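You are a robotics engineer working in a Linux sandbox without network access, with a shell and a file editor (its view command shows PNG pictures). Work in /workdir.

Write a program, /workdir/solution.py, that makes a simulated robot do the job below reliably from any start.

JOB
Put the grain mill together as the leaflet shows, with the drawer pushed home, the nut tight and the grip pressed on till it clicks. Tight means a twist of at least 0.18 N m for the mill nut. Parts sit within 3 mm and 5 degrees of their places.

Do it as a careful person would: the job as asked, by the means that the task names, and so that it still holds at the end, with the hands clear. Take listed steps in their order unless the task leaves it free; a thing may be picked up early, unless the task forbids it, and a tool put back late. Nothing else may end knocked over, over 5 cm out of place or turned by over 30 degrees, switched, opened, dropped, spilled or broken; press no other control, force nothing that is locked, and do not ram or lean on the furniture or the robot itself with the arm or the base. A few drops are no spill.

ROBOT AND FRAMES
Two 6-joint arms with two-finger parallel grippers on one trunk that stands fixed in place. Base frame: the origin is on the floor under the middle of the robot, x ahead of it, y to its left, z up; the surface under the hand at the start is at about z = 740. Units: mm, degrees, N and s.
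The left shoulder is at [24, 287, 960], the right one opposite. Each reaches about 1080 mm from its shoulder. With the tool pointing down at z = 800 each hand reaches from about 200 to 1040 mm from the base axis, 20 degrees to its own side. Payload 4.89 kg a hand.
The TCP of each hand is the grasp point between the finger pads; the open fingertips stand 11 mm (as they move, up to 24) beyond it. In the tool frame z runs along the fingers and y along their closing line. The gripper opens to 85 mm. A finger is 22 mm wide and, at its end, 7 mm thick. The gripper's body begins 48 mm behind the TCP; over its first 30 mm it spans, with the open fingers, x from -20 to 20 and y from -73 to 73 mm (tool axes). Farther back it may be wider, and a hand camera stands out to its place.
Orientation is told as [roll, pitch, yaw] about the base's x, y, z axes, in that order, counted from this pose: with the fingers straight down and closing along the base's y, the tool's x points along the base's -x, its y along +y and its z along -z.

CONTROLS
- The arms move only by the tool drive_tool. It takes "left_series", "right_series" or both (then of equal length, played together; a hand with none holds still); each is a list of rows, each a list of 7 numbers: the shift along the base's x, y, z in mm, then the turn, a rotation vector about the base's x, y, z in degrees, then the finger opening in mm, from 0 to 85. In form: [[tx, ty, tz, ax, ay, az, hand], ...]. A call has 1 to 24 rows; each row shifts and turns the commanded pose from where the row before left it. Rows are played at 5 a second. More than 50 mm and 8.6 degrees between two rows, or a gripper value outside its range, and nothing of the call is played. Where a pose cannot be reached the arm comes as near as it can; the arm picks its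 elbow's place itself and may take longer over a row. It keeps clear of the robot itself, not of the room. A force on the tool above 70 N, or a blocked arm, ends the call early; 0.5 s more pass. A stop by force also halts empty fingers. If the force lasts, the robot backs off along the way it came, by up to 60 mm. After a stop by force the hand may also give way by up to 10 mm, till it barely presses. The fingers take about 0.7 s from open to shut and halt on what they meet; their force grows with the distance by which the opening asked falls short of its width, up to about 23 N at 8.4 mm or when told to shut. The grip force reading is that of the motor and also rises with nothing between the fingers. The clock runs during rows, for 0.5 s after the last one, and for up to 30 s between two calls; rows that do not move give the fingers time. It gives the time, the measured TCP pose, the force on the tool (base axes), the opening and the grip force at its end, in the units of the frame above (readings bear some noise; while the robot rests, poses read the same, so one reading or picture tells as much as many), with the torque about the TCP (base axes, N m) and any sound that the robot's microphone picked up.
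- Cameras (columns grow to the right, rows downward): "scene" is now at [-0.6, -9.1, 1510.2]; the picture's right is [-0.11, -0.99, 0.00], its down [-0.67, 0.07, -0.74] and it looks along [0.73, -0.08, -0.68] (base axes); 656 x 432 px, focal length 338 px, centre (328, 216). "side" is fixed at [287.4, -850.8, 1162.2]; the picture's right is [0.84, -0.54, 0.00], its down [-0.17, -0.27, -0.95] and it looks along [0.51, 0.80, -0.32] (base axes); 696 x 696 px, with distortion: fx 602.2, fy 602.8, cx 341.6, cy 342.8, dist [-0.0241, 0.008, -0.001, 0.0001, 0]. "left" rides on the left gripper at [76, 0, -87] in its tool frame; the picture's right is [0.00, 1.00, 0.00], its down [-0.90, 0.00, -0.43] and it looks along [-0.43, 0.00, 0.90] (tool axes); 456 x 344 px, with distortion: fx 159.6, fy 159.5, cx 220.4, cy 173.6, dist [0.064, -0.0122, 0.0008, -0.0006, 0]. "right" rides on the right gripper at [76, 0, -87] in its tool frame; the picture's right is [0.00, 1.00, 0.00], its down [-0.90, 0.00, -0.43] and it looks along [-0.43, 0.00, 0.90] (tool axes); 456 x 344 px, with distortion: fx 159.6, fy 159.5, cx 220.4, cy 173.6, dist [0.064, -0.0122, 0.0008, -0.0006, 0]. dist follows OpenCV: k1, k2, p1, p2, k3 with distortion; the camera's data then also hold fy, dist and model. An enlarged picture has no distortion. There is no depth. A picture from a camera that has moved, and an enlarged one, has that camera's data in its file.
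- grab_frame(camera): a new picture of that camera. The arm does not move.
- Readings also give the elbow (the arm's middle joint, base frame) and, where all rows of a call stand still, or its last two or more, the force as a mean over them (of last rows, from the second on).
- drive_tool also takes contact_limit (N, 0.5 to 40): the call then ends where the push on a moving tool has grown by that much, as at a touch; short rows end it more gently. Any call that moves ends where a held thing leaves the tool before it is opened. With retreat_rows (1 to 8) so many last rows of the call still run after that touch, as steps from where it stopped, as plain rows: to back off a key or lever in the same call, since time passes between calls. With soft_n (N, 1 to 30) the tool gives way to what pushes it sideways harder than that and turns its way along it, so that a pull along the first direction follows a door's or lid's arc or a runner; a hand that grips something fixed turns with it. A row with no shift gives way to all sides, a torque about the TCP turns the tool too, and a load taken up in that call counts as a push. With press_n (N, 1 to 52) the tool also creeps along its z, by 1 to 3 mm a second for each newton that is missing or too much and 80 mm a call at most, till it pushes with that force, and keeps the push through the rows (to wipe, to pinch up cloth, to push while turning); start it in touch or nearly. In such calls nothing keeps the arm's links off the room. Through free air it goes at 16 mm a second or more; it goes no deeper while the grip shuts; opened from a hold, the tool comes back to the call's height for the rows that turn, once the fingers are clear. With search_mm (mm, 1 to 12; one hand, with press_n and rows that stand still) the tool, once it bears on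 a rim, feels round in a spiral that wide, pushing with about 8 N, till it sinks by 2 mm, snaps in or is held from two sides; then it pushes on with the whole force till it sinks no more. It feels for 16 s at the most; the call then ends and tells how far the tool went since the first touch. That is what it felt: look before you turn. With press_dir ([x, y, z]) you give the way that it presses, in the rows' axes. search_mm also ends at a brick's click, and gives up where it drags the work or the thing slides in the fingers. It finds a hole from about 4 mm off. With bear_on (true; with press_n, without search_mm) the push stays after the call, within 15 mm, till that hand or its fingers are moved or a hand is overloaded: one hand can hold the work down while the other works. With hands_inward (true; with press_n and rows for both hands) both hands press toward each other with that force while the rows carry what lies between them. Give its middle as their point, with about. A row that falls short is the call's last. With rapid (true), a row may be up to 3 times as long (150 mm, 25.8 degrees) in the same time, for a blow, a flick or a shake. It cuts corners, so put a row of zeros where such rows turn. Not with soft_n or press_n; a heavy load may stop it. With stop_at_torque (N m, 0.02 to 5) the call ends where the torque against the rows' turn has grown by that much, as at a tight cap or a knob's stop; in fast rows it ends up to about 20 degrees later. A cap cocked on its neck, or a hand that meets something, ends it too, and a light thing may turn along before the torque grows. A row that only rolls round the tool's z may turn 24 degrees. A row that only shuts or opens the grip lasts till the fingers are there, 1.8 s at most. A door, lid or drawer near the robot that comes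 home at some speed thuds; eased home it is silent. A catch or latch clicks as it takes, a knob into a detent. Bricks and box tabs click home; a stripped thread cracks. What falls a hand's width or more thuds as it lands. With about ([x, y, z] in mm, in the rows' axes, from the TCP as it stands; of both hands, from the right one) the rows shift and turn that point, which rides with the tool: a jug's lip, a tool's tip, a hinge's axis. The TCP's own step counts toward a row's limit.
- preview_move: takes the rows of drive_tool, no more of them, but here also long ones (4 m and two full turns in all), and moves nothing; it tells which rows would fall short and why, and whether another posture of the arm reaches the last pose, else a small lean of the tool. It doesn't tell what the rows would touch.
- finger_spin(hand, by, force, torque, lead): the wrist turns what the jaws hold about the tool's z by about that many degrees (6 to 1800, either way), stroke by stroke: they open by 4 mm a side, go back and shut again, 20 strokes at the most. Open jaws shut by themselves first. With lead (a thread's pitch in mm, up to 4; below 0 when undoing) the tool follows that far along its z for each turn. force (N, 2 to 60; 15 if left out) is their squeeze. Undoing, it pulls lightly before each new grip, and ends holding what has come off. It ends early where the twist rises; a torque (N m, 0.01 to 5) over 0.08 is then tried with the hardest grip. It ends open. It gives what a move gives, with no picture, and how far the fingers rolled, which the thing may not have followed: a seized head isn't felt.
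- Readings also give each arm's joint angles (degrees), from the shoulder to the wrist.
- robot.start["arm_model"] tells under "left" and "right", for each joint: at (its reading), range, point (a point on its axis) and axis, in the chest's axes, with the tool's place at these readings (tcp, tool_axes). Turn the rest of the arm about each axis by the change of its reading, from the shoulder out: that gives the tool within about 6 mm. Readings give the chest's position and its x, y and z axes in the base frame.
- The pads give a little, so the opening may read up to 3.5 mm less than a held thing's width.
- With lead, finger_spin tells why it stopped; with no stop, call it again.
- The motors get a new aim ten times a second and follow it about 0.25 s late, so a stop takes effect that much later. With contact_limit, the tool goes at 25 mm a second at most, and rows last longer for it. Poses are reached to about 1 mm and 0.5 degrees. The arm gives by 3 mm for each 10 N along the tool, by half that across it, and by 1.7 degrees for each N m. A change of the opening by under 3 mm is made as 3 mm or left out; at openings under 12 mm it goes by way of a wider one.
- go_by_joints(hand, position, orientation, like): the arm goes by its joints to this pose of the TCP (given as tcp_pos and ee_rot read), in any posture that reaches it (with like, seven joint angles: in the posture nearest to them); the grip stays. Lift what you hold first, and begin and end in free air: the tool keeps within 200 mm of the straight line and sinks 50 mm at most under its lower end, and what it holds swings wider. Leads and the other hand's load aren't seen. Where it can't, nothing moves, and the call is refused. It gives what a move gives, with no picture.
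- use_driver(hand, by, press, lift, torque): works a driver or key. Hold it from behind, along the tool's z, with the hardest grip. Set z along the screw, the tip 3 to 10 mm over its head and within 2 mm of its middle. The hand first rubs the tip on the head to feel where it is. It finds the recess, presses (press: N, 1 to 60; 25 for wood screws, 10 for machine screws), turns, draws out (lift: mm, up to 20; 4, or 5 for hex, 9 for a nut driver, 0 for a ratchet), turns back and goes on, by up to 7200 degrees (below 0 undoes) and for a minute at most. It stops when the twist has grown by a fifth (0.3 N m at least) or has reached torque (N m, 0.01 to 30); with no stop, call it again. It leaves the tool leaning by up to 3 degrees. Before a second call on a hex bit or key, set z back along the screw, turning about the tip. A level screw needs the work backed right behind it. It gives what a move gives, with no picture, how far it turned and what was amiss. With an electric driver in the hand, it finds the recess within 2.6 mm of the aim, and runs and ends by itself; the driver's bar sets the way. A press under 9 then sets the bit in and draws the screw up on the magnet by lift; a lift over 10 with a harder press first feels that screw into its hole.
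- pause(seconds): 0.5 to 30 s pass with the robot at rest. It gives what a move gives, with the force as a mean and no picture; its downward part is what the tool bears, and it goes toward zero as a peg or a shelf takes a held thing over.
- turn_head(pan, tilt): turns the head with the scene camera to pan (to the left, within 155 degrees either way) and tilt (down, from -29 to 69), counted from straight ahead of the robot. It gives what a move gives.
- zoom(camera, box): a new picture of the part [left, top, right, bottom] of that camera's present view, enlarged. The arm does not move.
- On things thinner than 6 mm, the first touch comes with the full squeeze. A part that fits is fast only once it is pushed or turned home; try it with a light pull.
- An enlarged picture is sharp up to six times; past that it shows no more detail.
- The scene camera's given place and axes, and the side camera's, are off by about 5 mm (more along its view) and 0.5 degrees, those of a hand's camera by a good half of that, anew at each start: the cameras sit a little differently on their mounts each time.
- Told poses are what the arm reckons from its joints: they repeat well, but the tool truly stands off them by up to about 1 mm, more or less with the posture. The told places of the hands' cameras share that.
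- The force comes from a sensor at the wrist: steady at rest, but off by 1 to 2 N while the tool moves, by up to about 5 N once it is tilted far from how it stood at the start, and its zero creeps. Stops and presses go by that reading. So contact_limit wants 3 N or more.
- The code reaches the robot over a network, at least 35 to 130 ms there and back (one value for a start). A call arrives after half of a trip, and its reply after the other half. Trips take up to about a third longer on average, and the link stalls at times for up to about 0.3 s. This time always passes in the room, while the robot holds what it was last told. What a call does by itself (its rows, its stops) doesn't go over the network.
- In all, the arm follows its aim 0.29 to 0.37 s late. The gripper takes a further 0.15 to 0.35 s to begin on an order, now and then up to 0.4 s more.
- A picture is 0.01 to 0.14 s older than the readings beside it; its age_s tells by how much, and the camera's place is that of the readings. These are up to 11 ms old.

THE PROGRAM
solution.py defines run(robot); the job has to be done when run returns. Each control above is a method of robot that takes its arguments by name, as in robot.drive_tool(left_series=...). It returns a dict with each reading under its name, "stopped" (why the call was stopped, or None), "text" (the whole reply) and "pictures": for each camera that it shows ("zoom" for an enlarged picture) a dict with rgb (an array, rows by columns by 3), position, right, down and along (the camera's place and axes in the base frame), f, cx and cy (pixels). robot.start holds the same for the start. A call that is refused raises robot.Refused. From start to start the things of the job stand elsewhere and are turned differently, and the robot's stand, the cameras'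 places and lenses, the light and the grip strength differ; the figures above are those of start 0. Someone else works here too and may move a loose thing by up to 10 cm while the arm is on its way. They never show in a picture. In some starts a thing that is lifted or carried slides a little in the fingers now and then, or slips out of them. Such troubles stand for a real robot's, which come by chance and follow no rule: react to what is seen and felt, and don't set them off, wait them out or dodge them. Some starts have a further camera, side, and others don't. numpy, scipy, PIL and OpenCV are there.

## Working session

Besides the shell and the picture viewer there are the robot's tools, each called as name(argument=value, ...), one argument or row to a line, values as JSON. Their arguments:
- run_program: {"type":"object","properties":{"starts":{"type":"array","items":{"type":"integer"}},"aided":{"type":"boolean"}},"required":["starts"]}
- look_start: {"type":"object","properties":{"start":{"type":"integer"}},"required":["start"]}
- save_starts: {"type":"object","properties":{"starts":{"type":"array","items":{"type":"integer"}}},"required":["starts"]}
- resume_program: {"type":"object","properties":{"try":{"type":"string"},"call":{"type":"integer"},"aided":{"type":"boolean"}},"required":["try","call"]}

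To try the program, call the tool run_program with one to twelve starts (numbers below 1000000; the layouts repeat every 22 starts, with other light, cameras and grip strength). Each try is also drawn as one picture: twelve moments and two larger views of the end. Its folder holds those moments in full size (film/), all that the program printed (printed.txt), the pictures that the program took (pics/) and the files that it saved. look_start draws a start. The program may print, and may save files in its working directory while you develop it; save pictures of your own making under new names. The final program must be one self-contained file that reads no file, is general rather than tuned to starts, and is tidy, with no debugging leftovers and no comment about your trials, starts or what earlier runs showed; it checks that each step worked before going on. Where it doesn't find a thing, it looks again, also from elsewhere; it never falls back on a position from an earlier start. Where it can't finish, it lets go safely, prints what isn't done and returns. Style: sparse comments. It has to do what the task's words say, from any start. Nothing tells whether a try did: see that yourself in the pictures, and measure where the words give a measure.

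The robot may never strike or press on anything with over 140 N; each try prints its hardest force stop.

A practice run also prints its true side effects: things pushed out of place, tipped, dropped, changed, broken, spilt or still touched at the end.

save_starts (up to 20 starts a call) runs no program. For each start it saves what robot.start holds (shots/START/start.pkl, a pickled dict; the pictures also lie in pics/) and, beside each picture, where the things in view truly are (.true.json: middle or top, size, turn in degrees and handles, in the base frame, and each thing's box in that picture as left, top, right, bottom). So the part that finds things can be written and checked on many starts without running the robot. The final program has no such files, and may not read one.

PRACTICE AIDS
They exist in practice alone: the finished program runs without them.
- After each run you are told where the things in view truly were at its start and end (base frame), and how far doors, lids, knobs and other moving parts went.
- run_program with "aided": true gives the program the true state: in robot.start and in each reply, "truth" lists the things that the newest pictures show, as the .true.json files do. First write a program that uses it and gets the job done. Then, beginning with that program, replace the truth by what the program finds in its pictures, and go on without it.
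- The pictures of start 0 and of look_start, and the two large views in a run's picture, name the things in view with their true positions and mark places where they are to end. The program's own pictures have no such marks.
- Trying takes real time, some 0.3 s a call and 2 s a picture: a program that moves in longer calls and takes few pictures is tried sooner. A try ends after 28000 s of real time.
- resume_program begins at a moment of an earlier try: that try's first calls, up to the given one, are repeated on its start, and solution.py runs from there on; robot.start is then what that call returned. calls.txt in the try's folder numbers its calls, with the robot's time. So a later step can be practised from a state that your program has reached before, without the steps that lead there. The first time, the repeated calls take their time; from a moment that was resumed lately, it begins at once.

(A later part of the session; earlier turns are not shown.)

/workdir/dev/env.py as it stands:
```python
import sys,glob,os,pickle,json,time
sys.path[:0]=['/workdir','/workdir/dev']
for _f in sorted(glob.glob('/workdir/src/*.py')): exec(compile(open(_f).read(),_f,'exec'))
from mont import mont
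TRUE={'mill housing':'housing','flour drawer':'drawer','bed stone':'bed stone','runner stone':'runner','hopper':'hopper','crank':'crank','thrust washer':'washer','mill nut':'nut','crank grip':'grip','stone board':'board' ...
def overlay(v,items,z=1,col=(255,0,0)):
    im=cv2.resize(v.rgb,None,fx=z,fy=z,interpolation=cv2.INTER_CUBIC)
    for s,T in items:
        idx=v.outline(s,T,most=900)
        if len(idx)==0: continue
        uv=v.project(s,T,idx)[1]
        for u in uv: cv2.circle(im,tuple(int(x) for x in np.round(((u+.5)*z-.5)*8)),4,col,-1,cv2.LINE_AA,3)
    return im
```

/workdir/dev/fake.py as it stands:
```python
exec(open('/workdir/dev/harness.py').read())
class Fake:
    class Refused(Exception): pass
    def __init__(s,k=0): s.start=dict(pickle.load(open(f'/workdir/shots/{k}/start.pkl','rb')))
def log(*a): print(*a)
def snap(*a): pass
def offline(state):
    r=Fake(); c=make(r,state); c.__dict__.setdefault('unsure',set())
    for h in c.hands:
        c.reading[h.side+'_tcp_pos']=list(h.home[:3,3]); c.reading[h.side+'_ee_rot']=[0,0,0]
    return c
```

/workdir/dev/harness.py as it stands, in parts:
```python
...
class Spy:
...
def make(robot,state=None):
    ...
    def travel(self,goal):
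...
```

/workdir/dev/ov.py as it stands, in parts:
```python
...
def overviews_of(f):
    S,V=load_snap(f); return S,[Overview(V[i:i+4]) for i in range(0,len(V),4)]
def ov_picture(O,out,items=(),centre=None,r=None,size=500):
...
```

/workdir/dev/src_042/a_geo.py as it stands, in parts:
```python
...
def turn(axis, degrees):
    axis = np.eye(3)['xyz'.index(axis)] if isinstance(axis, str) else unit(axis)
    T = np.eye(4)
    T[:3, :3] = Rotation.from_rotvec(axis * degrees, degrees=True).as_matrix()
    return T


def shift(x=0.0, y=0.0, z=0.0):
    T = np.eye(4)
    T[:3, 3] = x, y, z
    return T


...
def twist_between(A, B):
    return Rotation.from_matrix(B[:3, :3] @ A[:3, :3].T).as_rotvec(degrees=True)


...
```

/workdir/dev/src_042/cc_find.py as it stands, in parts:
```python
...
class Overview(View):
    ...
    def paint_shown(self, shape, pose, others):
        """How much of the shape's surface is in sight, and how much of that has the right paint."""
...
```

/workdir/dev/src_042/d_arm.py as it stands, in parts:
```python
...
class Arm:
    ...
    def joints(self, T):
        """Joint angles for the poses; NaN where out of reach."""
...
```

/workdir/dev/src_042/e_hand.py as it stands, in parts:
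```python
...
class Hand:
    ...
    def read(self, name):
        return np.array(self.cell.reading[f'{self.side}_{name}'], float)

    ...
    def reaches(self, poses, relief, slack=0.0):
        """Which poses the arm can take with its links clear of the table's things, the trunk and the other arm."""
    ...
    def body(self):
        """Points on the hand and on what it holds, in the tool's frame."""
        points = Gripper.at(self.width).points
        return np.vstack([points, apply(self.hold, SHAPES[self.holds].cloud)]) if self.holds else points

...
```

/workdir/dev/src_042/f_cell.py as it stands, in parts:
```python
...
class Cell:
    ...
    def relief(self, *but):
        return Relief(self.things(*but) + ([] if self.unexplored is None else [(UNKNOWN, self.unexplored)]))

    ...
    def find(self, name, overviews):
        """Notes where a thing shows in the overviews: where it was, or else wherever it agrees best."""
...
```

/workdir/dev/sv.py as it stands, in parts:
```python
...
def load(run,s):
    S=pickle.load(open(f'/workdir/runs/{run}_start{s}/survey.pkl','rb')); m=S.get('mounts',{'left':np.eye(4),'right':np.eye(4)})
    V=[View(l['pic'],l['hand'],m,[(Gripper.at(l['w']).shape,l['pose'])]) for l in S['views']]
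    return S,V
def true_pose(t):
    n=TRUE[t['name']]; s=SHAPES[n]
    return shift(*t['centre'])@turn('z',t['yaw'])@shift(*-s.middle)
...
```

run_program(
  starts=[17,21],
  aided=true,
)

```text
start 17: the program ran to its end; ended at 1519 s after 748 calls; force stops 0; side effects: none; picture: runs/043_start17/film.png
truly, at the start (base frame, mm): mill housing middle [657.0, -30.0, 841.0], turned -92.0 degrees; bed stone middle [516.0, 139.0, 756.0], turned -66.0 degrees; runner stone middle [583.0, 293.0, 790.0], turned -90.0 degrees; hopper middle [687.0, 246.0, 795.0], turned -12.0 degrees; crank middle [623.0, -367.0, 766.0], turned 72.0 degrees; thrust washer middle [658.0, -330.0, 758.0], turned -88.0 degrees; flour drawer middle [603.0, -215.0, 774.0], turned -90.0 degrees; crank grip middle [717.0, -202.0, 761.0], turned -7.0 degrees; mill nut middle [499.0, -213.0, 748.0], turned -179.0 degrees; crank board middle [655.0, -260.0, 748.0], turned -90.0 degrees; stone board middle [658.0, 233.0, 744.0], turned -90.0 degrees; mill leaflet middle [916.0, 0.0, 873.0], turned -93.0 degrees
truly, at the end (base frame, mm): mill housing middle [657.0, -30.0, 841.0], turned -92.0 degrees; bed stone middle [516.0, 139.0, 756.0], turned -66.0 degrees; runner stone middle [442.0, 446.0, 761.0], turned 78.0 degrees; hopper middle [687.0, 246.0, 795.0], turned -12.0 degrees; crank middle [623.0, -367.0, 766.0], turned 72.0 degrees; thrust washer middle [658.0, -330.0, 758.0], turned -88.0 degrees; flour drawer middle [640.0, -28.0, 780.0], turned -92.0 degrees; crank grip middle [717.0, -202.0, 761.0], turned -7.0 degrees; mill nut middle [499.0, -213.0, 748.0], turned -179.0 degrees; stone board middle [658.0, 233.0, 744.0], turned -90.0 degrees
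truly, parts that move: light switch rocker turns from -7 (shut) to 7 (open) degrees: -7 at the start, -7 to -7 on the way, -7 at the end
Setback: the fingers did not close on the bed stone.
Setback: the fingers met something on the way to the bed stone.
Setback: the bed stone is not where it was.
Setback: the bed stone is not where it was.
Setback: the fingers met something on the way to the bed stone.
Setback: the fingers met something on the way to the bed stone.
Setback: the bed stone is not where it was.
Setback: the bed stone is not where it was.
FAILED Setback('too many setbacks')

start 21: the program ran to its end; ended at 1092 s after 578 calls; force stops 0; side effects: none; picture: runs/043_start21/film.png
truly, at the start (base frame, mm): mill housing middle [662.0, -13.0, 841.0], turned -86.0 degrees; bed stone middle [532.0, 137.0, 758.0], turned -76.0 degrees; runner stone middle [580.0, 280.0, 790.0], turned -90.0 degrees; hopper middle [688.0, 197.0, 795.0], turned 108.0 degrees; crank middle [763.0, -209.0, 771.0], turned 73.0 degrees; thrust washer middle [655.0, -330.0, 758.0], turned -90.0 degrees; flour drawer middle [603.0, -215.0, 774.0], turned -90.0 degrees; crank grip middle [713.0, -328.0, 761.0], turned 7.0 degrees; mill nut middle [505.0, -286.0, 748.0], turned 22.0 degrees; crank board middle [655.0, -260.0, 748.0], turned -90.0 degrees; stone board middle [655.0, 220.0, 744.0], turned -90.0 degrees
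truly, at the end (base frame, mm): mill housing middle [625.0, -12.0, 841.0], turned -85.0 degrees; bed stone middle [532.0, 137.0, 758.0], turned -76.0 degrees; runner stone middle [482.0, 466.0, 761.0], turned -1.0 degrees; hopper middle [688.0, 197.0, 795.0], turned 108.0 degrees; crank middle [763.0, -209.0, 771.0], turned 73.0 degrees; thrust washer middle [655.0, -330.0, 758.0], turned -90.0 degrees; flour drawer middle [608.0, -13.0, 780.0], turned -85.0 degrees; crank grip middle [713.0, -332.0, 761.0], turned -41.0 degrees; mill nut middle [505.0, -286.0, 748.0], turned 22.0 degrees; stone board middle [655.0, 220.0, 744.0], turned -90.0 degrees
truly, parts that move: light switch rocker turns from -7 (shut) to 7 (open) degrees: -7 at the start, -7 to -7 on the way, -7 at the end
Setback: the drawer does not slide in.
Setback: the drawer slipped out of the fingers.
Setback: the arm did not get through: None.
Setback: the bed stone is not where it was.
Setback: the fingers did not close on the bed stone.
Setback: the bed stone cannot be reached.
Setback: the bed stone is not where it was.
Setback: the bed stone is not to be seen.
Setback: the fingers did not close on the bed stone.
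Setback: the bed stone is not where it was.
FAILED Setback('too many setbacks')
```

```bash
cd /workdir && for s in 17 21; do echo == $s; grep -E "^ *[0-9.]+ (find|still|calibrate)" runs/043_start$s/log.txt | head -17 | cut -c1-130; ls runs/043_start$s | grep scan | head -3; done; awk '/STATE before_bed/{f=1} f' runs/043_start17/log.txt | head -34 | cut -c1-170
```

```text
== 17
  19.1 find housing 0.58 ERR[-1.2  2.8  1.4] yaw-0.0 t0
  51.0 calibrate right 0.7 [-0.8  0.   1.7] ERR[ 0.8 -0.5  0.5] yaw-0.4 t0
  82.0 calibrate left 0.75 [-2.   0.9 -0.1] ERR[-0.1  1.1  0.2] yaw-0.1 t0
  82.0 find board:1 0.71 ERR[-0.  -0.5 -4.1] yaw179.8 t0
  82.0 find board:2 0.62 ERR[-0.5  0.3 -0.3] yaw179.9 t0
  82.0 find leaflet 0.58 ERR[ 1.9  0.4 -1.1] yaw0.5 t0
  82.0 find hopper 0.56 ERR[-0.2  1.3  0.2] yaw9.2 t0
  82.0 find drawer 0.68 ERR[ 0.9 -0.3  0.1] yaw-0.2 t0
  82.0 find runner 0.46 ERR[ -69.8 -153.8   -8.5] yaw136.1 t0
  82.0 find bed stone 0.44 ERR[ 64.2 154.7   2.3] yaw65.2 t12
  82.0 find rests 0.63 
  82.0 find crank 0.61 ERR[  3.9  -3.4 -11.1] yaw-3.2 t8
  82.0 find nut 0.78 ERR[0.2 0.1 0. ] yaw178.9 t0
  82.0 find grip 0.66 ERR[ 1.2 -0.8  0.2] yaw-127.9 t78
  82.0 find washer 0.85 ERR[ 3.6 -3.8 -8.2] yaw87.9 t0
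 276.2 still housing 0.63 ERR[0.2 0.3 1. ] yaw-0.2 t0
 276.2 still board:1 0.79 ERR[-0.5 -0.3 -4. ] yaw179.8 t0
snap_001_scan.jpg
snap_001_scan.pkl
snap_004_scan.jpg
== 21
  19.8 find housing 0.4 ERR[-2.3  1.9 -0.1] yaw0.5 t0
  52.6 calibrate right 0.72 [-2.  -0.3 -5.1] ERR[ 1.  -0.8 -0.2] yaw-0.0 t0
  81.5 calibrate left 0.72 [-0.5  4.2  1.6] ERR[1.5 0.8 0.3] yaw-0.5 t0
  81.5 find board:1 0.64 ERR[ 0.1 -0.4 -4.2] yaw-179.9 t0
  81.5 find board:2 0.61 ERR[ 0.1  1.1 -0. ] yaw180.0 t0
  81.5 find leaflet 0.58 ERR[ 1.8 -0.2 -1. ] yaw-0.1 t0
  81.5 find hopper 0.56 ERR[0.8 1.  0.4] yaw-104.3 t0
  81.5 find drawer 0.6 ERR[ 0.5 -0.2  0.1] yaw0.2 t0
  81.5 find runner 0.52 ERR[ -47.7 -142.3   -0.4] yaw131.2 t0
  81.5 find bed stone 0.38 ERR[ 44.1 146.5   0.1] yaw75.9 t0
  81.5 find rests 0.57 
  81.5 find crank 0.48 ERR[ 0.6  0.1 -0.2] yaw-0.3 t0
  81.5 find nut 0.78 ERR[ 0.6 -1.2 -0. ] yaw-22.1 t0
  81.5 find grip 0.73 ERR[ 1.  -1.3  0.2] yaw-179.8 t77
  81.5 find washer 0.77 ERR[ 1.2 -0.7 -0.3] yaw90.0 t0
 249.9 still housing 0.6 ERR[-0.1 -0.2  1.6] yaw-0.0 t0
 249.9 still board:1 0.79 ERR[ 0.1 -0.6 -4.2] yaw-179.9 t0
snap_001_scan.jpg
snap_001_scan.pkl
snap_004_scan.jpg
 187.2 STATE before_bed_stone 91
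 187.2 plan bed stone Way 0.6 left (array([ 0.48, -0.13, -0.87]), array([10., -0., 23.]), 0.2)
 191.7 refit bed stone 0.6 0.68 2.1
 191.7 furrows 0 0.007
 191.7 study bed stone 0.68 0.72 moved [ 2.1 -0.1 -5. ] tilt 180.0 ERR[ 66.3 154.6   2. ] yaw65.6 t12
 194.1 refit bed stone 0.65 0.67 1.5
 194.1 furrows 0 0.006
 194.1 study bed stone 0.67 0.73 moved [ 2.3 -0.2 -5. ] tilt 180.0 ERR[ 66.5 154.5   2. ] yaw66.6 t12
 196.9 notch [ 0.03 -0.12  0.    0.   -0.07 -0.07] [0.77 0.59 0.   0.   0.38 0.69] [ 0.77  0.6   0.23 -0.04  0.38  0.69]
 200.8 notch [ 0.    0.   -0.04  0.04 -0.06 -0.08] [0.   0.   0.61 0.77 0.68 0.36] [-0.05  0.25  0.61  0.77  0.68  0.37]
 200.8 slot [ 0.03 -0.12 -0.04  0.04 -0.06 -0.07] ERR[ 66.5 154.5   2. ] yaw-29.4 t12
 205.7 refit bed stone 0.67 0.67 179.1
 205.7 furrows 1 0.003
 205.7 study bed stone 0.67 0.7 moved [ 0.8 -0.3 -0. ] tilt 180.0 ERR[ 67.3 154.2   2. ] yaw-29.4 t12
 210.9 refit bed stone 0.65 0.64 179.6
 210.9 furrows 1 0.004
 210.9 study bed stone 0.64 0.69 moved [ 0.7 -0.2 -0. ] tilt 180.0 ERR[ 67.3 154.4   2. ] yaw-29.5 t12
 210.9 plan bed stone Way inf None None
 210.9 plan bed stone WayAside 9.2 left (array([ 0.7 ,  0.32, -0.64]), array([-5., -0.,  8.]), 1.0)
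 225.5 refit bed stone 0.67 0.66 179.5
 225.5 furrows 1 0.007
 225.5 study bed stone 0.66 0.71 moved [-1. -1.  0.] tilt 180.0 ERR[ 66.2 153.4   2. ] yaw-29.5 t12
 227.7 refit bed stone 0.65 0.64 179.4
 227.7 furrows 1 0.006
 227.7 study bed stone 0.64 0.75 moved [-0.9 -0.8  0. ] tilt 180.0 ERR[ 66.4 153.6   2. ] yaw-29.5 t12
 227.7 plan bed stone WayAside 8.9 left (array([ 0.7 ,  0.32, -0.64]), array([-5., -0.,  8.]), 1.0)
 232.6 feel [ 18.1   8.3 -16.7] None [569.8 287.1 773.6] [-1.  -2.   0.8] 74.4
 235.1 feel [ 4.1  1.6 -8.8] None [574.6 289.  765.6] [-1.1 -2.1  3.1] 74.4
 238.0 closed bed stone 57.6 27.2 [-6.1 -3.2 11.5] [-0.9 -0.6 -1. ]
 239.9 lifted 57.6 [-0.1 -1.3 -2.6] [0.02 0.12 0.14]
 239.9 load bed stone 0.82 [-0.59  0.8   0.11] [-0.4 -0.   0.5] ERR[ 68.1 154.8  23.4] yaw-29.3 t12
 250.6 feel [ -0.   -0.  -45.3] stopped in row 12 [478.5 454.1 774.2] [-0.8 -0.2 -5.3] 57.2
 253.4 feel [ -0.  -0. -16.] stopped in row 7  [478.1 454.9 773.6] [-0.6 -0.2 -5.3] 57.2
 256.3 put down bed stone [478.44 449.07 764.4 ] askew 60 tool [ 0.16 -0.93 -0.34] [-0.5  0.1 -0.6]
```

```bash
cd /workdir && cat dev/sv.py dev/ov.py | head -60; cat dev/t_find.py | head -40; ls runs/043_start17 | head -12; ls runs/*/snap_00[1-6]_scan.pkl | wc -l
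```

```text
exec(open('/workdir/dev/env.py').read())
def load(run,s):
    S=pickle.load(open(f'/workdir/runs/{run}_start{s}/survey.pkl','rb')); m=S.get('mounts',{'left':np.eye(4),'right':np.eye(4)})
    V=[View(l['pic'],l['hand'],m,[(Gripper.at(l['w']).shape,l['pose'])]) for l in S['views']]
    return S,V
def true_pose(t):
    n=TRUE[t['name']]; s=SHAPES[n]
    return shift(*t['centre'])@turn('z',t['yaw'])@shift(*-s.middle)
def load_snap(f):
    S=pickle.load(open(f,'rb')); V=[]
    for l in S['views']:
        V.append(View(l['pic'],l['hand'],{l['hand']:l['mount']},[(Gripper.at(l['w']).shape,l['pose'])]+[(SHAPES[k],T) for k,T in l['load']]))
    return S,V
exec(open('/workdir/dev/sv.py').read())
def overviews_of(f):
    S,V=load_snap(f); return S,[Overview(V[i:i+4]) for i in range(0,len(V),4)]
def ov_picture(O,out,items=(),centre=None,r=None,size=500):
    ims=[]
    for o in O:
        im=overlay(o,items) if items else o.rgb
        if centre is not None:
            uv=o.pixels(o.local(np.array(centre,float))); im=cv2.getRectSubPix(np.ascontiguousarray(im),(2*r,2*r),tuple(map(float,uv)))
        k=size/max(im.shape[:2]); im=cv2.resize(im,None,fx=k,fy=k,interpolation=cv2.INTER_AREA if k<1 else cv2.INTER_CUBIC); c=np.zeros((size,size,3),np.uint8); c[:im.shape[0],:im.shape[1]]=im[:size,:size]; ims.append(c)
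    ims+=[ims[0]*0]*(len(ims)%2)
    cv2.imwrite(out,np.vstack([np.hstack(ims[i:i+2]) for i in range(0,len(ims),2)])[...,::-1])
exec(open('/workdir/dev/sv.py').read())
run=sys.argv[1]
for s in [int(a) for a in sys.argv[2:]]:
    S,V=load(run,s); t0=time.time(); O=[Overview(V[i:i+4]) for i in range(0,16,4)]
    c=Cell.__new__(Cell); c.poses={'housing':S['housing']}; line=[]
    c.poses['housing']=true_pose(S['truth']['mill housing'])
    for key in ('board:1','board:2','leaflet','hopper','drawer','runner','bed stone','rests','crank','nut','grip','washer'):
        n=key.split(':')[0]; t=time.time(); sc=c.find(key,O)
        if key not in c.poses: line.append(f'{key}:NONE {sc:.2f}'); continue
        T=c.poses[key]; m=apply(T,SHAPES[n].middle)
        tr=[t_ for k,t_ in S['truth'].items() if TRUE.get(k)==n or (n=='rests' and k=='crank board')]
        if not tr: continue
        t_=min(tr,key=lambda t:np.linalg.norm(t['centre']-m))
        if n in('board','rests'): m=np.r_[T[:2,3],t_['centre'][2]]
        e=np.linalg.norm(t_['centre']-m)
        ey=wrap(heading(T[:3,0])-t_['yaw'],180 if n=='board' else 360) if n in('board','leaflet','drawer','crank','rests') else 0
        line.append(f"{key[:4]} {sc:.2f}"+(f" BAD{np.round(m-t_['centre']).astype(int)}{ey:.0f}" if e>4.5 or abs(ey)>5 else ''))
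    print(s,f'{time.time()-t0:.0f}s','|'.join(line),flush=True)
    pickle.dump(c.poses,open(f'/workdir/dev/found_{s}.pkl','wb'))
calls.txt
film
film.png
log.txt
pics
printed.txt
replies.txt
rummage_041.pkl
rummage_060.pkl
rummage_070.pkl
rummage_097.pkl
snap_001_scan.jpg
80
```

```bash
cd /workdir && export OMP_NUM_THREADS=1 && cat > /tmp/a.py <<'E'
exec(open('/workdir/dev/ov.py').read())
for s in (17,21):
    S,O=overviews_of(f'/workdir/runs/043_start{s}/snap_004_scan.pkl')
    tr=S['truth']; R=true_pose(tr['runner stone']); B=true_pose(tr['bed stone'])
    others=[(SHAPES[TRUE[k]],true_pose(t)) for k,t in tr.items() if k in('hopper','mill housing')]
    for n in ('runner','bed stone'):
        for tag,T in (('at runner',R),('at bed',B)):
            best=None
            for a in (0,20,40):
                pose,share=fit(SHAPES[n],T@turn('z',a),O,ON_FLOOR,(3.5,2.2,1.4),others)
                right,seen=sum(o.paint_shown(SHAPES[n],pose,others) for o in O)
                r=(np.sqrt(right/(seen+.02))*share,share,right/seen,seen); best=max(best or r,r)
            print(s,n,tag,np.round(best,2))
    ov_picture(O[:2],f'/tmp/o{s}.png',[],(580,215,760),150,500)
cv2.imwrite('/tmp/m.png',np.vstack([cv2.imread(f'/tmp/o{s}.png') for s in (17,21)]))
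E
python /tmp/a.py
```

```text
17 runner at runner [0.52 0.75 0.53 0.16]
17 runner at bed [0.49 0.64 0.66 0.15]
17 bed stone at runner [0.46 0.72 0.44 0.29]
17 bed stone at bed [0.52 0.66 0.67 0.3 ]
21 runner at runner [0.51 0.77 0.5  0.17]
21 runner at bed [0.54 0.73 0.62 0.16]
21 bed stone at runner [0.5  0.8  0.43 0.28]
21 bed stone at bed [0.59 0.76 0.65 0.29]
```

View /tmp/m.png

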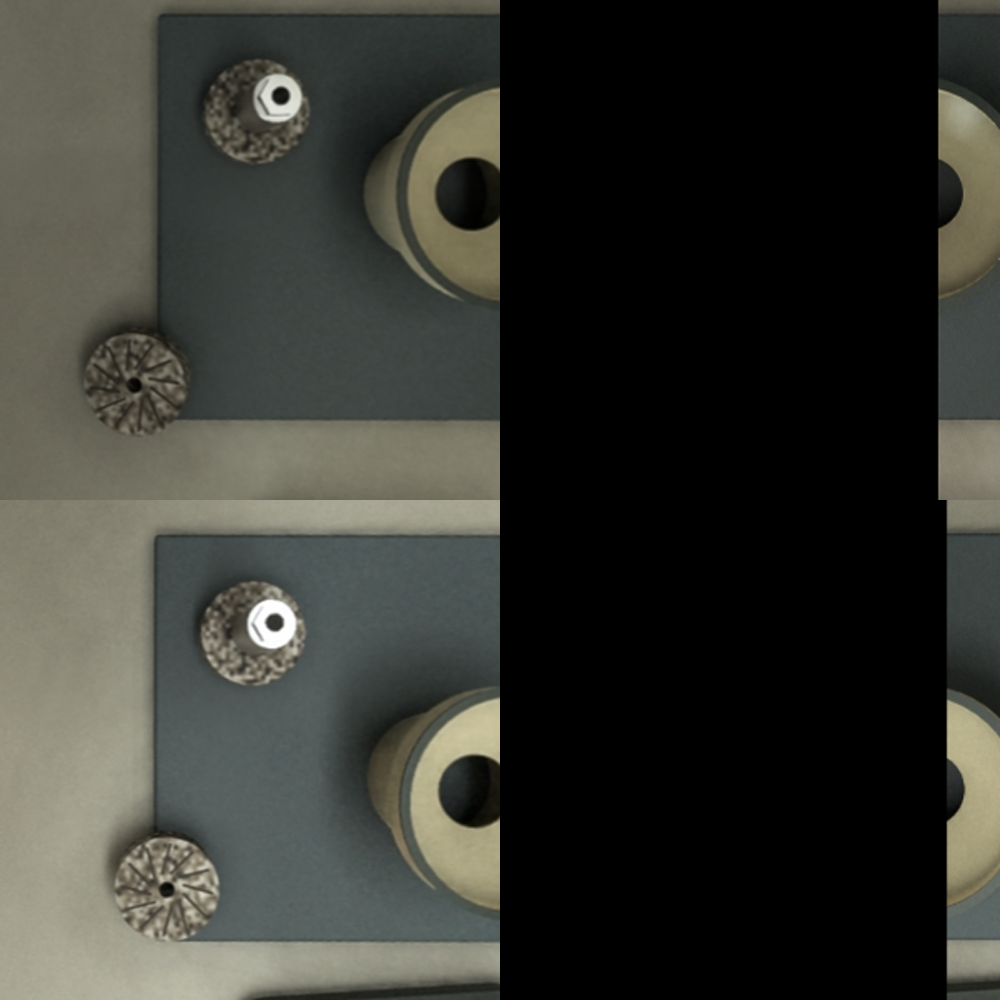

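```bash
cd /workdir && grep -n -B8 "SETBACK the arm did not" runs/043_start21/log.txt | cut -c1-190; cat dev/rp.py; grep -n -i -E "short|could not|cannot|kept|clear of" runs/043_start*/replies.txt | sed -E 's/left_tcp_pos.*head pan/.../' | cut -c1-400 | head -20
```

```text
92- 413.6 furrows 0 0.007
93- 413.6 study bed stone 0.69 0.73 moved [-0.4 -0.4 -0. ] tilt 180.0 ERR[ 47.9 144.6   0.1] yaw74.7 t0
94- 416.0 refit bed stone 0.69 0.68 0.5
95- 416.0 furrows 0 0.007
96- 416.0 study bed stone 0.68 0.73 moved [-0.  -0.4 -0. ] tilt 180.0 ERR[ 48.3 144.6   0.1] yaw74.7 t0
97- 418.6 notch [-0.04 -0.    0.    0.   -0.1  -0.01] [0.77 0.63 0.   0.   0.32 0.65] [ 0.78  0.64  0.29 -0.1   0.32  0.66]
98- 422.1 notch [ 0.    0.   -0.02 -0.17 -0.12  0.  ] [0.   0.   0.61 0.71 0.55 0.  ] [-0.09  0.32  0.63  0.73  0.56  0.2 ]
99- 422.1 slot [-0.04 -0.   -0.02 -0.17 -0.12 -0.01] ERR[ 48.3 144.6   0.1] yaw44.7 t0
100: 427.2 SETBACK the arm did not get through: None
import re,sys
f,a,b=sys.argv[1],float(sys.argv[2]),float(sys.argv[3])
for l in open(f):
    m=re.search(r'time_s: ([\d.]+)',l)
    if not m or not a<=float(m.group(1))<=b: continue
    o=l.split(' time_s')[0][:70]+' t'+m.group(1)
    for s in('left','right'):
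        g=lambda k:re.search(s+'_'+k+r': ([^;]+)',l).group(1)
        p=eval(g('tcp_pos'))
        if abs(p[0]-420)+abs(abs(p[1])-540)>20: o+=f" {s[0]} {g('tcp_pos')} {g('ee_rot')} F{g('force')} w{g('grip_width')}"
    print(o)
runs/043_start17/replies.txt:92:160 drive_tool {} time_s: 335.3; ..., tilt: [-2.1, 47.3]
runs/043_start17/replies.txt:93:161 drive_tool {} time_s: 336.2; ..., tilt: [-2.1, 47.3]
runs/043_start17/replies.txt:94:162 drive_tool {} time_s: 337.1; ..., tilt: [-2.1, 47.3]
runs/043_start17/replies.txt:95:163 drive_tool {} time_s: 338.0; ..., tilt: [-2.1, 47.3]
runs/043_start17/replies.txt:123:218 drive_tool {} time_s: 449.2; ..., tilt: [-2.1, 47.3]
runs/043_start17/replies.txt:124:219 drive_tool {} time_s: 450.1; ..., tilt: [-2.1, 47.3]
runs/043_start17/replies.txt:125:220 drive_tool {} time_s: 451.0; ..., tilt: [-2.1, 47.3]
runs/043_start17/replies.txt:126:221 drive_tool {} time_s: 451.9; ..., tilt: [-2.1, 47.3]
runs/043_start17/replies.txt:239:480 drive_tool {} time_s: 981.1; ..., tilt: [-2.1, 47.3]
runs/043_start17/replies.txt:240:481 drive_tool {} time_s: 982.0; ..., tilt: [-2.1, 47.3]
runs/043_start17/replies.txt:241:482 drive_tool {} time_s: 982.9; ..., tilt: [-2.1, 47.3]
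runs/043_start17/replies.txt:242:483 drive_tool {} time_s: 983.8; ..., tilt: [-2.1, 47.3]
runs/043_start17/replies.txt:325:652 drive_tool {} time_s: 1339.9; ..., tilt: [-2.1, 47.3]
runs/043_start17/replies.txt:326:653 drive_tool {} time_s: 1340.8; ..., tilt: [-2.1, 47.3]
runs/043_start17/replies.txt:327:654 drive_tool {} time_s: 1341.7; ..., tilt: [-2.1, 47.3]
runs/043_start17/replies.txt:328:655 drive_tool {} time_s: 1342.5; ..., tilt: [-2.1, 47.3]
runs/043_start21/replies.txt:202:384 drive_tool {} time_s: 725.1; ..., tilt: [3.7, 48.2]
runs/043_start21/replies.txt:203:385 drive_tool {} time_s: 726.1; ..., tilt: [3.7, 48.2]
runs/043_start21/replies.txt:204:386 drive_tool {} time_s: 727.0; ..., tilt: [3.7, 48.2]
runs/043_start21/replies.txt:205:387 drive_tool {} time_s: 728.0; ..., tilt: [3.7, 48.2]
```

```bash
cd /workdir && python dev/rp.py runs/043_start21/replies.txt 420 432; grep "time_s: 427.2" runs/043_start21/replies.txt | cut -c1-1600; echo; sed -n 92p runs/043_start17/replies.txt | cut -c1-1700; cat runs/0[34]*/replies.txt | sed -E 's/^[0-9]+ [a-z_]+ \{[^}]*\} //; s/time_s.*//' | sed -E 's/[0-9.-]+/N/g' | sort | uniq -c | sort -rn | head -20 | cut -c1-330
```

```text
233 drive_tool {} t422.1 l [625.2, 344.4, 837.2] [-0.2, -24.9, -59.8] F[-0.5, -0.4, -0.1] w78.8
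235 drive_tool {} t423.7 l [625.1, 344.4, 837.4] [-0.2, -24.8, -59.8] F[-0.5, -0.3, -0.3] w85.0
236 drive_tool {} t427.2 l [574.2, 280.6, 833.7] [-1.9, -1.2, 0.1] F[0.7, -1.7, 24.9] w84.6
237 pause {'seconds': 0.5} t428.2 l [574.2, 280.6, 833.7] [-1.9, -1.2, 0.1] F[0.7, -1.9, 24.6] w84.6
242 drive_tool {} t430.7 l [571.1, 282.2, 948.3] [-0.1, -0.2, -0.1] F[-0.3, 0.2, -0.5] w85.0
236 drive_tool {} time_s: 427.2; left_tcp_pos: [574.2, 280.6, 833.7]; left_ee_rot: [-1.9, -1.2, 0.1]; left_force: [0.7, -1.7, 24.9]; left_mean force: [0.79, -1.72, 24.56]; left_moment: [-1.11, -0.17, 0.03]; left_grip_width: 84.6; left_grip_force: 0.0; left_joint angles: [-0.3, 19.6, 0.0, 117.6, 138.3, 88.1, -0.2]; left_elbow: [202.0, 413.8, 1360.0]; right_tcp_pos: [419.5, -540.0, 1089.8]; right_ee_rot: [0.2, 0.0, -0.2]; right_force: [0.1, 0.1, 0.2]; right_mean force: [-0.09, 0.06, 0.25]; right_moment: [-0.01, 0.02, -0.03]; right_grip_width: 85.0; right_grip_force: 0.0; right_joint angles: [-39.2, -18.6, 0.0, 113.1, 94.4, 89.8, -39.0]; right_elbow: [-40.9, -329.0, 1363.1]; left joints allow a turn about the tool's z of: [170.0, -170.0]; chest position: [-0.6, -0.2, 960.0]; chest axes: [[1.0, 0.0, 0.0005], [0.0, 1.0, 0.0003], [-0.0005, -0.0003, 1.0]]; head pan, tilt: [3.7, 48.2]

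160 drive_tool {} time_s: 335.3; left_tcp_pos: [480.7, 451.7, 802.9]; left_ee_rot: [4.2, -48.4, -165.0]; left_force: [0.2, 0.9, -1.0]; left_moment: [-0.11, 0.12, 0.08]; left_grip_width: 78.4; left_grip_force: 0.1; left_joint angles: [-22.1, 33.9, 0.0, 100.5, 86.0, 91.1, 175.3]; left_elbow: [282.3, 502.9, 1312.9]; left hand out of reach, approached as far as the arm can: row 15 (row 15: joint 6 at its end (1 is at the shoulder); short by 2.0 mm and 7.0 degrees); right_tcp_pos: [419.9, -540.1, 1088.9]; right_ee_rot: [-0.2, -0.1, 0.3]; right_force: [-0.7, 0.4, 0.8]; right_moment: [-0.07, -0.11, -0.02]; right_grip_width: 85.2; right_grip_force: 0.0; right_joint angles: [-39.0, -18.7, 0.0, 113.4, 94.8, 90.1, -39.3]; right_elbow: [-41.9, -329.2, 1362.2]; left joints allow a turn about the tool's z of: [350.0, 0.0]; chest position: [0.1, 0.1, 960.0]; chest axes: [[1.0, 0.0, 0.0], [0.0, 1.0, 0.0], [0.0, 0.0, 1.0]]; head pan, tilt: [-2.1, 47.3]
   7272 
```

```bash
cd /workdir && cat runs/0[2-4]*/replies.txt | grep -o -E "hand out of reach[^)]*\)[^)]*\)" | sed -E 's/[0-9.]+ mm/N mm/; s/row [0-9]+/row/g; s/[0-9.]+ degrees/N deg/' | sort | uniq -c | sort -rn | head -12 | cut -c1-260; python dev/rp.py runs/043_start17/replies.txt 322 345; awk '$2>860 && $2<1053 && $4!="zoom"' runs/042_start17/calls.txt | awk '{printf "%s:%s ", $1,$2}'; echo; awk '$2>1380 && $2<1530 && $4!="zoom"' runs/042_start21/calls.txt | awk '{printf "%s:%s ", $1,$2}'
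```

```text
     28 hand out of reach, approached as far as the arm can: row (row: joint 6 at its end (1 is at the shoulder); short by N mm and N deg)
      1 hand out of reach, approached as far as the arm can: row (row: joint 3 at its end (1 is at the shoulder); short by N mm and N deg)
155 drive_tool {} t322.4 l [462.9, 494.4, 790.1] [-33.6, 62.9, 75.9] F[-0.9, -1.1, -1.6] w78.4
157 drive_tool {} t328.8 l [591.9, 351.0, 929.0] [8.3, -13.3, 50.5] F[0.3, -0.1, 0.7] w78.4
158 drive_tool {} t331.5 l [480.4, 406.4, 819.8] [-16.5, -28.6, 114.7] F[0.9, -0.3, 1.0] w78.4
160 drive_tool {} t335.3 l [480.7, 451.7, 802.9] [4.2, -48.4, -165.0] F[0.2, 0.9, -1.0] w78.4
161 drive_tool {} t336.2 l [479.9, 455.0, 801.4] [5.5, -49.2, -163.5] F[0.3, 1.1, -1.7] w78.4
162 drive_tool {} t337.1 l [479.8, 458.8, 801.6] [7.4, -50.1, -162.4] F[0.7, 1.2, -1.3] w78.4
163 drive_tool {} t338.0 l [478.8, 462.2, 800.9] [9.2, -51.1, -161.1] F[0.3, 1.6, -1.4] w78.4
164 drive_tool {'contact_limit': 5} t340.2 l [478.1, 439.8, 789.4] [10.8, -51.1, -162.7] F[0.5, 1.6, -1.5] w78.4
165 drive_tool {'contact_limit': 4} t343.7 l [480.0, 449.0, 780.1] [10.0, -51.0, -162.1] F[0.0, 1.7, -1.7] w78.4
166 drive_tool {} t344.6 l [480.0, 448.8, 781.0] [10.0, -51.0, -162.1] F[0.2, 1.2, -2.0] w78.4
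403:888.2 404:891.1 406:895.6 408:898.2 409:902.2 410:906.3 415:909.1 420:914.0 421:918.1 426:920.9 431:955.7 432:959.1 437:963.6 442:969.7 443:973.2 448:977.6 453:1008.8 454:1011.6 456:1016.0 458:1017.8 459:1021.8 461:1026.2 463:1028.7 464:1031.6 466:1033.7 468:1041.7 469:1043.4 470:1044.2 471:1045.3 472:1046.2 473:1047.2 474:1048.1 475:1049.2 476:1050.1 477:1051.1 478:1052.0 
642:1381.0 643:1386.7 648:1391.2 653:1422.4 654:1425.9 656:1430.1 658:1431.5 659:1435.7 661:1440.0 663:1442.3 664:1446.4 665:1452.1 666:1453.7 668:1455.4 669:1457.4 670:1463.1 671:1464.8 672:1467.5 677:1470.6 682:1474.6 683:1477.2 688:1480.4 693:1483.0 694:1486.7 695:1490.0 697:1494.2 699:1495.8 700:1499.9 701:1505.5 702:1507.1 704:1508.9 705:1510.8 706:1516.7 707:1518.5 708:1521.9 713:1525.1 718:1529.6 
```

```bash
cd /workdir && awk '$1>=320 && $1<=348' runs/043_start17/log.txt | cut -c1-170; grep -E "^(157|158|160) " runs/043_start17/replies.txt | grep -o "left_joint angles[^;]*"; cat > /tmp/a.py <<'E'
exec(open('/workdir/dev/fake.py').read())
import glob
c=offline(sorted(glob.glob('/workdir/runs/043_start17/state_setback*'))[0]); h=c.hands[0]
for p,r in (([591.9, 351.0, 929.0],[8.3, -13.3, 50.5]),([480.4, 406.4, 819.8],[-16.5, -28.6, 114.7]),([480.7, 451.7, 802.9],[4.2, -48.4, -165.0])):
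    c.reading['left_tcp_pos']=p; c.reading['left_ee_rot']=r; print(h.arm.joints(h.pose).round(1))
E
python /tmp/a.py
cat > solution.py <<'E'
import numpy as np
def short(r):
    t=r['text']; i=t.find('right_tcp'); print(t[:i].replace('\n','; ')[:900], '| stopped', r['stopped'])
def run(robot):
    short(robot.start)
    short(robot.drive_tool(left_series=[[0,0,15,0,0,0,80]]*3))
    short(robot.drive_tool(left_series=[[5,0,5,0,0,0,80]]*3))
    r=robot.go_by_joints(hand='left',position=[500,400,1050],orientation=[0,0,0],like=[-15,10,0,100,100,90,-15]); short(r)
E
```

```text
 320.3 refit bed stone 0.72 0.39 106.4
 320.3 furrows 0 0.005
 320.3 study bed stone 0.72 0.77 moved [-0.9  1.1  0. ] tilt 73.6 ERR[-33.1 303.1  14.4] yaw-11.7 t12
 322.4 refit bed stone 0.68 0.36 106.7
 322.4 furrows 0 0.009
 322.4 study bed stone 0.68 0.76 moved [-0.5  0.8  0. ] tilt 73.3 ERR[-32.8 302.8  14.4] yaw-12.2 t12
 322.4 plan bed stone WayAside 0.2 left (array([ 0.07,  0.54, -0.84]), array([-11.,  -0.,  23.]), 0.0)
 331.5 refit bed stone 0.73 0.43 73.1
 331.5 furrows 0 0.019
 331.5 study bed stone 0.73 0.88 moved [ 0.2 -0.4  0. ] tilt 106.9 ERR[-32.6 302.5  14.4] yaw-12.1 t12
 340.2 feel [  0.3 -23.6 -10.9] None [478.1 439.8 789.4] [ 0.5  1.6 -1.5] 78.4
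 343.7 feel [  4.   17.4 -16. ] stopped in row 15 [480.  449.  780.1] [ 0.   1.7 -1.7] 78.4
 346.5 closed bed stone 24.8 27.3 [-0.3 -1.2 13.7] [-2.2 -9.  12.2]
left_joint angles: [-0.1, 13.1, 0.0, 110.2, 125.3, 105.5, 51.2]
left_joint angles: [1.3, 17.5, 0.0, 135.2, 156.4, 122.5, 110.7]
left_joint angles: [-22.1, 33.9, 0.0, 100.5, 86.0, 91.1, 175.3]
[ -0.   13.1 110.2 125.3 105.5  51.2]
[  1.3  17.5 135.2 156.3 122.5 110.7]
[-22.1  33.9 100.6  86.   91.1 175.3]
```

resume_program(
  try="042_start17",
  call=469,
)

```text
start 17: the program ran to its end; ended at 1049 s after 3 calls; force stops 0; side effects: none; picture: runs/044_start17/film.png
truly, at the start (base frame, mm): mill housing middle [657.0, -30.0, 841.0], turned -92.0 degrees; bed stone middle [516.0, 139.0, 756.0], turned -66.0 degrees; runner stone middle [583.0, 293.0, 790.0], turned -90.0 degrees; hopper middle [687.0, 246.0, 795.0], turned -12.0 degrees; crank middle [623.0, -367.0, 766.0], turned 72.0 degrees; thrust washer middle [658.0, -330.0, 758.0], turned -88.0 degrees; flour drawer middle [603.0, -215.0, 774.0], turned -90.0 degrees; crank grip middle [717.0, -202.0, 761.0], turned -7.0 degrees; mill nut middle [499.0, -213.0, 748.0], turned -179.0 degrees; crank board middle [655.0, -260.0, 748.0], turned -90.0 degrees; stone board middle [658.0, 233.0, 744.0], turned -90.0 degrees; mill leaflet middle [916.0, 0.0, 873.0], turned -93.0 degrees
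truly, at the end (base frame, mm): mill housing middle [657.0, -30.0, 841.0], turned -92.0 degrees; bed stone middle [516.0, 139.0, 756.0], turned -66.0 degrees; runner stone middle [463.0, 412.0, 761.0], turned 158.0 degrees; hopper middle [687.0, 247.0, 795.0], turned -13.0 degrees; crank middle [623.0, -367.0, 766.0], turned 72.0 degrees; thrust washer middle [658.0, -330.0, 758.0], turned -88.0 degrees; flour drawer middle [640.0, -28.0, 780.0], turned -92.0 degrees; crank grip middle [717.0, -202.0, 761.0], turned -7.0 degrees; mill nut middle [499.0, -213.0, 748.0], turned -179.0 degrees; stone board middle [658.0, 233.0, 744.0], turned -90.0 degrees
truly, parts that move: light switch rocker turns from -7 (shut) to 7 (open) degrees: -7 at the start, -7 to -7 on the way, -7 at the end
time_s: 1043.4; left_tcp_pos: [459.6, 380.4, 805.4]; left_ee_rot: [-15.2, 61.4, -133.5]; left_force: [0.9, -1.3, 2.1]; left_moment: [-0.18, 0.15, 0.23]; left_grip_width: 78.4; left_grip_force: 0.0; left_joint angles: [16.8, 41.4, 0.0, 141.2, 200.0, 151.0, -117.9]; left_elbow: [327.1, 332.0, 1279.1]; left hand out of reach, approached as far as the arm can: row 5 (row 5: the arm would meet the robot's body; short by 4.0 mm and 1.0 degrees);  | stopped None
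time_s: 1044.9; left_tcp_pos: [460.2, 380.0, 806.5]; left_ee_rot: [-15.3, 61.4, -133.4]; left_force: [1.0, -1.5, 1.4]; left_moment: [-0.09, 0.11, 0.24]; left_grip_width: 81.2; left_grip_force: 0.1; left_joint angles: [16.9, 41.1, 0.0, 141.1, 199.4, 151.1, -117.7]; left_elbow: [324.9, 332.0, 1280.2]; left hand out of reach, approached as far as the arm can: row 1 (row 1: the arm would meet the robot's body; short by 14.0 mm and 0.0 degrees);  | stopped None
time_s: 1046.2; left_tcp_pos: [475.1, 380.6, 820.8]; left_ee_rot: [-15.4, 61.4, -133.5]; left_force: [0.5, -1.8, 1.6]; left_moment: [-0.11, 0.09, 0.19]; left_grip_width: 81.2; left_grip_force: 0.1; left_joint angles: [16.1, 38.5, 0.0, 139.6, 196.5, 150.9, -119.0]; left_elbow: [312.1, 340.0, 1293.1];  | stopped None
time_s: 1049.1; left_tcp_pos: [499.6, 399.7, 1050.7]; left_ee_rot: [-0.2, 0.0, 0.2]; left_force: [1.1, 0.2, -1.1]; left_moment: [-0.03, 0.17, -0.01]; left_grip_width: 81.2; left_grip_force: 0.0; left_joint angles: [-15.2, -8.5, 0.0, 111.4, 102.9, 89.8, -15.0]; left_elbow: [1.1, 396.9, 1380.1];  | stopped None
```

```bash
cd /workdir && cat > solution.py <<'E'
exec(open('/workdir/dev/harness.py').read())
import re
def run(robot):
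    c=make(robot); c.unexplored=None; rel=c.relief(); rng=np.random.default_rng(0); data=[]
    for h in c.hands: h.travel(h.home)
    for h in c.hands:
        h.travel(h.perch); n=0
        while n<350:
            T=shift(rng.uniform(280,700),rng.uniform(-250,600)*h.outward,rng.choice([rng.uniform(760,830),rng.uniform(830,1080)],p=[.75,.25]))@turn('z',rng.uniform(0,360))@turn('y',rng.uniform(0,72))@turn('z',rng.uniform(0,360))@DOWN
            if not h.reaches(T[None],rel,1)[0]: continue
            q=np.linspace(h.arm.joints(h.pose),h.arm.joints(T),25); P=h.arm.pose(q)
            if not h.reaches(P,rel,-3).all(): continue
            rows=[[*map(float,b[:3,3]-a[:3,3]),*map(float,twist_between(a,b)),85.0] for a,b in zip(P,P[1:])]
            r=robot.preview_move(**{h.side+'_series':rows}); n+=1
            data.append((h.side,q,r['text']))
        h.travel(h.home)
    pickle.dump((data,{k:robot.start[k] for k in('arm_model','chest position')}),open('body.pkl','wb'))
    print({k:v for k,v in r.items() if k!='text'})
E
```

```text
(no output)
```

run_program(
  starts=[17],
  aided=true,
)

```text
start 17: the program ran to its end; ended at 61 s after 706 calls; force stops 0; side effects: none; picture: runs/045_start17/film.png
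truly, at the start (base frame, mm): mill housing middle [657.0, -30.0, 841.0], turned -92.0 degrees; bed stone middle [516.0, 139.0, 756.0], turned -66.0 degrees; runner stone middle [583.0, 293.0, 790.0], turned -90.0 degrees; hopper middle [687.0, 246.0, 795.0], turned -12.0 degrees; crank middle [623.0, -367.0, 766.0], turned 72.0 degrees; thrust washer middle [658.0, -330.0, 758.0], turned -88.0 degrees; flour drawer middle [603.0, -215.0, 774.0], turned -90.0 degrees; crank grip middle [717.0, -202.0, 761.0], turned -7.0 degrees; mill nut middle [499.0, -213.0, 748.0], turned -179.0 degrees; crank board middle [655.0, -260.0, 748.0], turned -90.0 degrees; stone board middle [658.0, 233.0, 744.0], turned -90.0 degrees; mill leaflet middle [916.0, 0.0, 873.0], turned -93.0 degrees
truly, at the end (base frame, mm): mill housing middle [657.0, -30.0, 841.0], turned -92.0 degrees; bed stone middle [516.0, 139.0, 756.0], turned -66.0 degrees; runner stone middle [583.0, 293.0, 790.0], turned -90.0 degrees; hopper middle [687.0, 246.0, 795.0], turned -12.0 degrees; crank middle [623.0, -367.0, 766.0], turned 72.0 degrees; thrust washer middle [658.0, -330.0, 758.0], turned -88.0 degrees; flour drawer middle [603.0, -215.0, 774.0], turned -90.0 degrees; crank grip middle [717.0, -202.0, 761.0], turned -7.0 degrees; mill nut middle [499.0, -213.0, 748.0], turned -179.0 degrees
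{'stopped': None, 'every row is in reach': '', 'truth': [{'name': 'mill housing', 'centre': [657.0, -30.0, 841.0], 'size': [170.0, 170.0, 203.0], 'yaw': -92.0, 'tilt': 0, 'foot_top_z': [740.0, 943.0]}, {'name': 'bed stone', 'centre': [516.0, 139.0, 756.0], 'size': [58.0, 58.0, 20.0], 'yaw': -66.0, 'tilt': 12, 'foot_top_z': [738.0, 774.0]}, {'name': 'runner stone', 'centre': [583.0, 293.0, 790.0], 'size': [58.0, 58.0, 83.0], 'yaw': -90.0, 'tilt': 0, 'foot_top_z': [748.0, 831.0]}, {'name': 'hopper', 'centre': [687.0, 246.0, 795.0], 'size': [106.0, 106.0, 94.0], 'yaw': -12.0, 'tilt': 0, 'foot_top_z': [748.0, 842.0]}, {'name': 'crank', 'centre': [623.0, -367.0, 766.0], 'size': [165.0, 42.0, 30.0], 'yaw': 72.0, 'tilt': 8, 'foot_top_z': [739.0, 792.0]}, {'name': 'thrust washer', 'centre': [658.0, -330.0, 758.0], 'size': [26.0, 26.0, 4.0], 'yaw': -88.0, 'tilt': 0, 'foot_top_z': [756.0, 760.0]}, {'name': 'flour drawer', 'centre': [603.0, -215.0, 774.0], 'size': [104.0, 122.0, 53.0], 'yaw': -90.0, 'tilt': 0, 'foot_top_z': [748.0, 801.0]}, {'name': 'crank grip', 'centre': [717.0, -202.0, 761.0], 'size': [30.0, 30.0, 41.0], 'yaw': -7.0, 'tilt': 78, 'foot_top_z': [739.0, 783.0]}, {'name': 'mill nut', 'centre': [499.0, -213.0, 748.0], 'size': [30.0, 30.0, 16.0], 'yaw': -179.0, 'tilt': 0, 'foot_top_z': [740.0, 756.0]}, {'name': 'crank board', 'centre': [655.0, -260.0, 748.0], 'size': [240.0, 260.0, 16.0], 'yaw': -90.0, 'tilt': 0, 'foot_top_z': [740.0, 756.0]}], 'pictures': {}}
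```

```bash
cd /workdir && python - <<'E'
import pickle,re,collections,glob
f=sorted(glob.glob('runs/*/body.pkl'))[-1]; print(f)
D,_=pickle.load(open(f,'rb'))
C=collections.Counter(re.sub(r'[\d.]+','N',t)[:260] for _,_,t in D)
for k,v in C.most_common(8): print(v,repr(k))
print([t for _,_,t in D if 'body' in t][:2])
E
```

```text
runs/045_start17/body.pkl
694 'every row is in reach'
1 "left hand would fall short: row N, N (row N: the arm would meet the robot's body; short by N mm and N degrees; no clear posture reaches the last pose from here; it does with the tool turned by [N, N, N] degrees about the base axes)"
1 "left hand would fall short: row N, N (row N: the arm would meet the robot's body; short by N mm and N degrees; another posture of the arm reaches the last pose)"
1 "left hand would fall short: row N, N, N (row N: the arm would meet the robot's body; short by N mm and N degrees; no clear posture reaches the last pose from here; it does with the tool turned by [-N, N, -N] degrees about the base axes)"
1 'right hand would fall short: row N, N, N (row N: the arm would meet the other arm; short by N mm and N degrees; no clear posture reaches the last pose from here)'
1 "right hand would fall short: row N, N (row N: the arm would meet the robot's body; short by N mm and N degrees; no clear posture reaches the last pose from here; it does with the tool turned by [N, -N, N] degrees about the base axes)"
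1 'right hand would fall short: row N (row N: the arm would meet the other arm; short by N mm and N degrees; no clear posture reaches the last pose from here; it does with the tool turned by [-N, -N, -N] degrees about the base axes)'
["left hand would fall short: row 23, 24 (row 23: the arm would meet the robot's body; short by 9.0 mm and 3.0 degrees; no clear posture reaches the last pose from here; it does with the tool turned by [1.0, 6.0, 14.0] degrees about the base axes)", "left hand would fall short: row 23, 24 (row 23: the arm would meet the robot's body; short by 4.0 mm and 1.0 degrees; another posture of the arm reaches the last pose)"]
```

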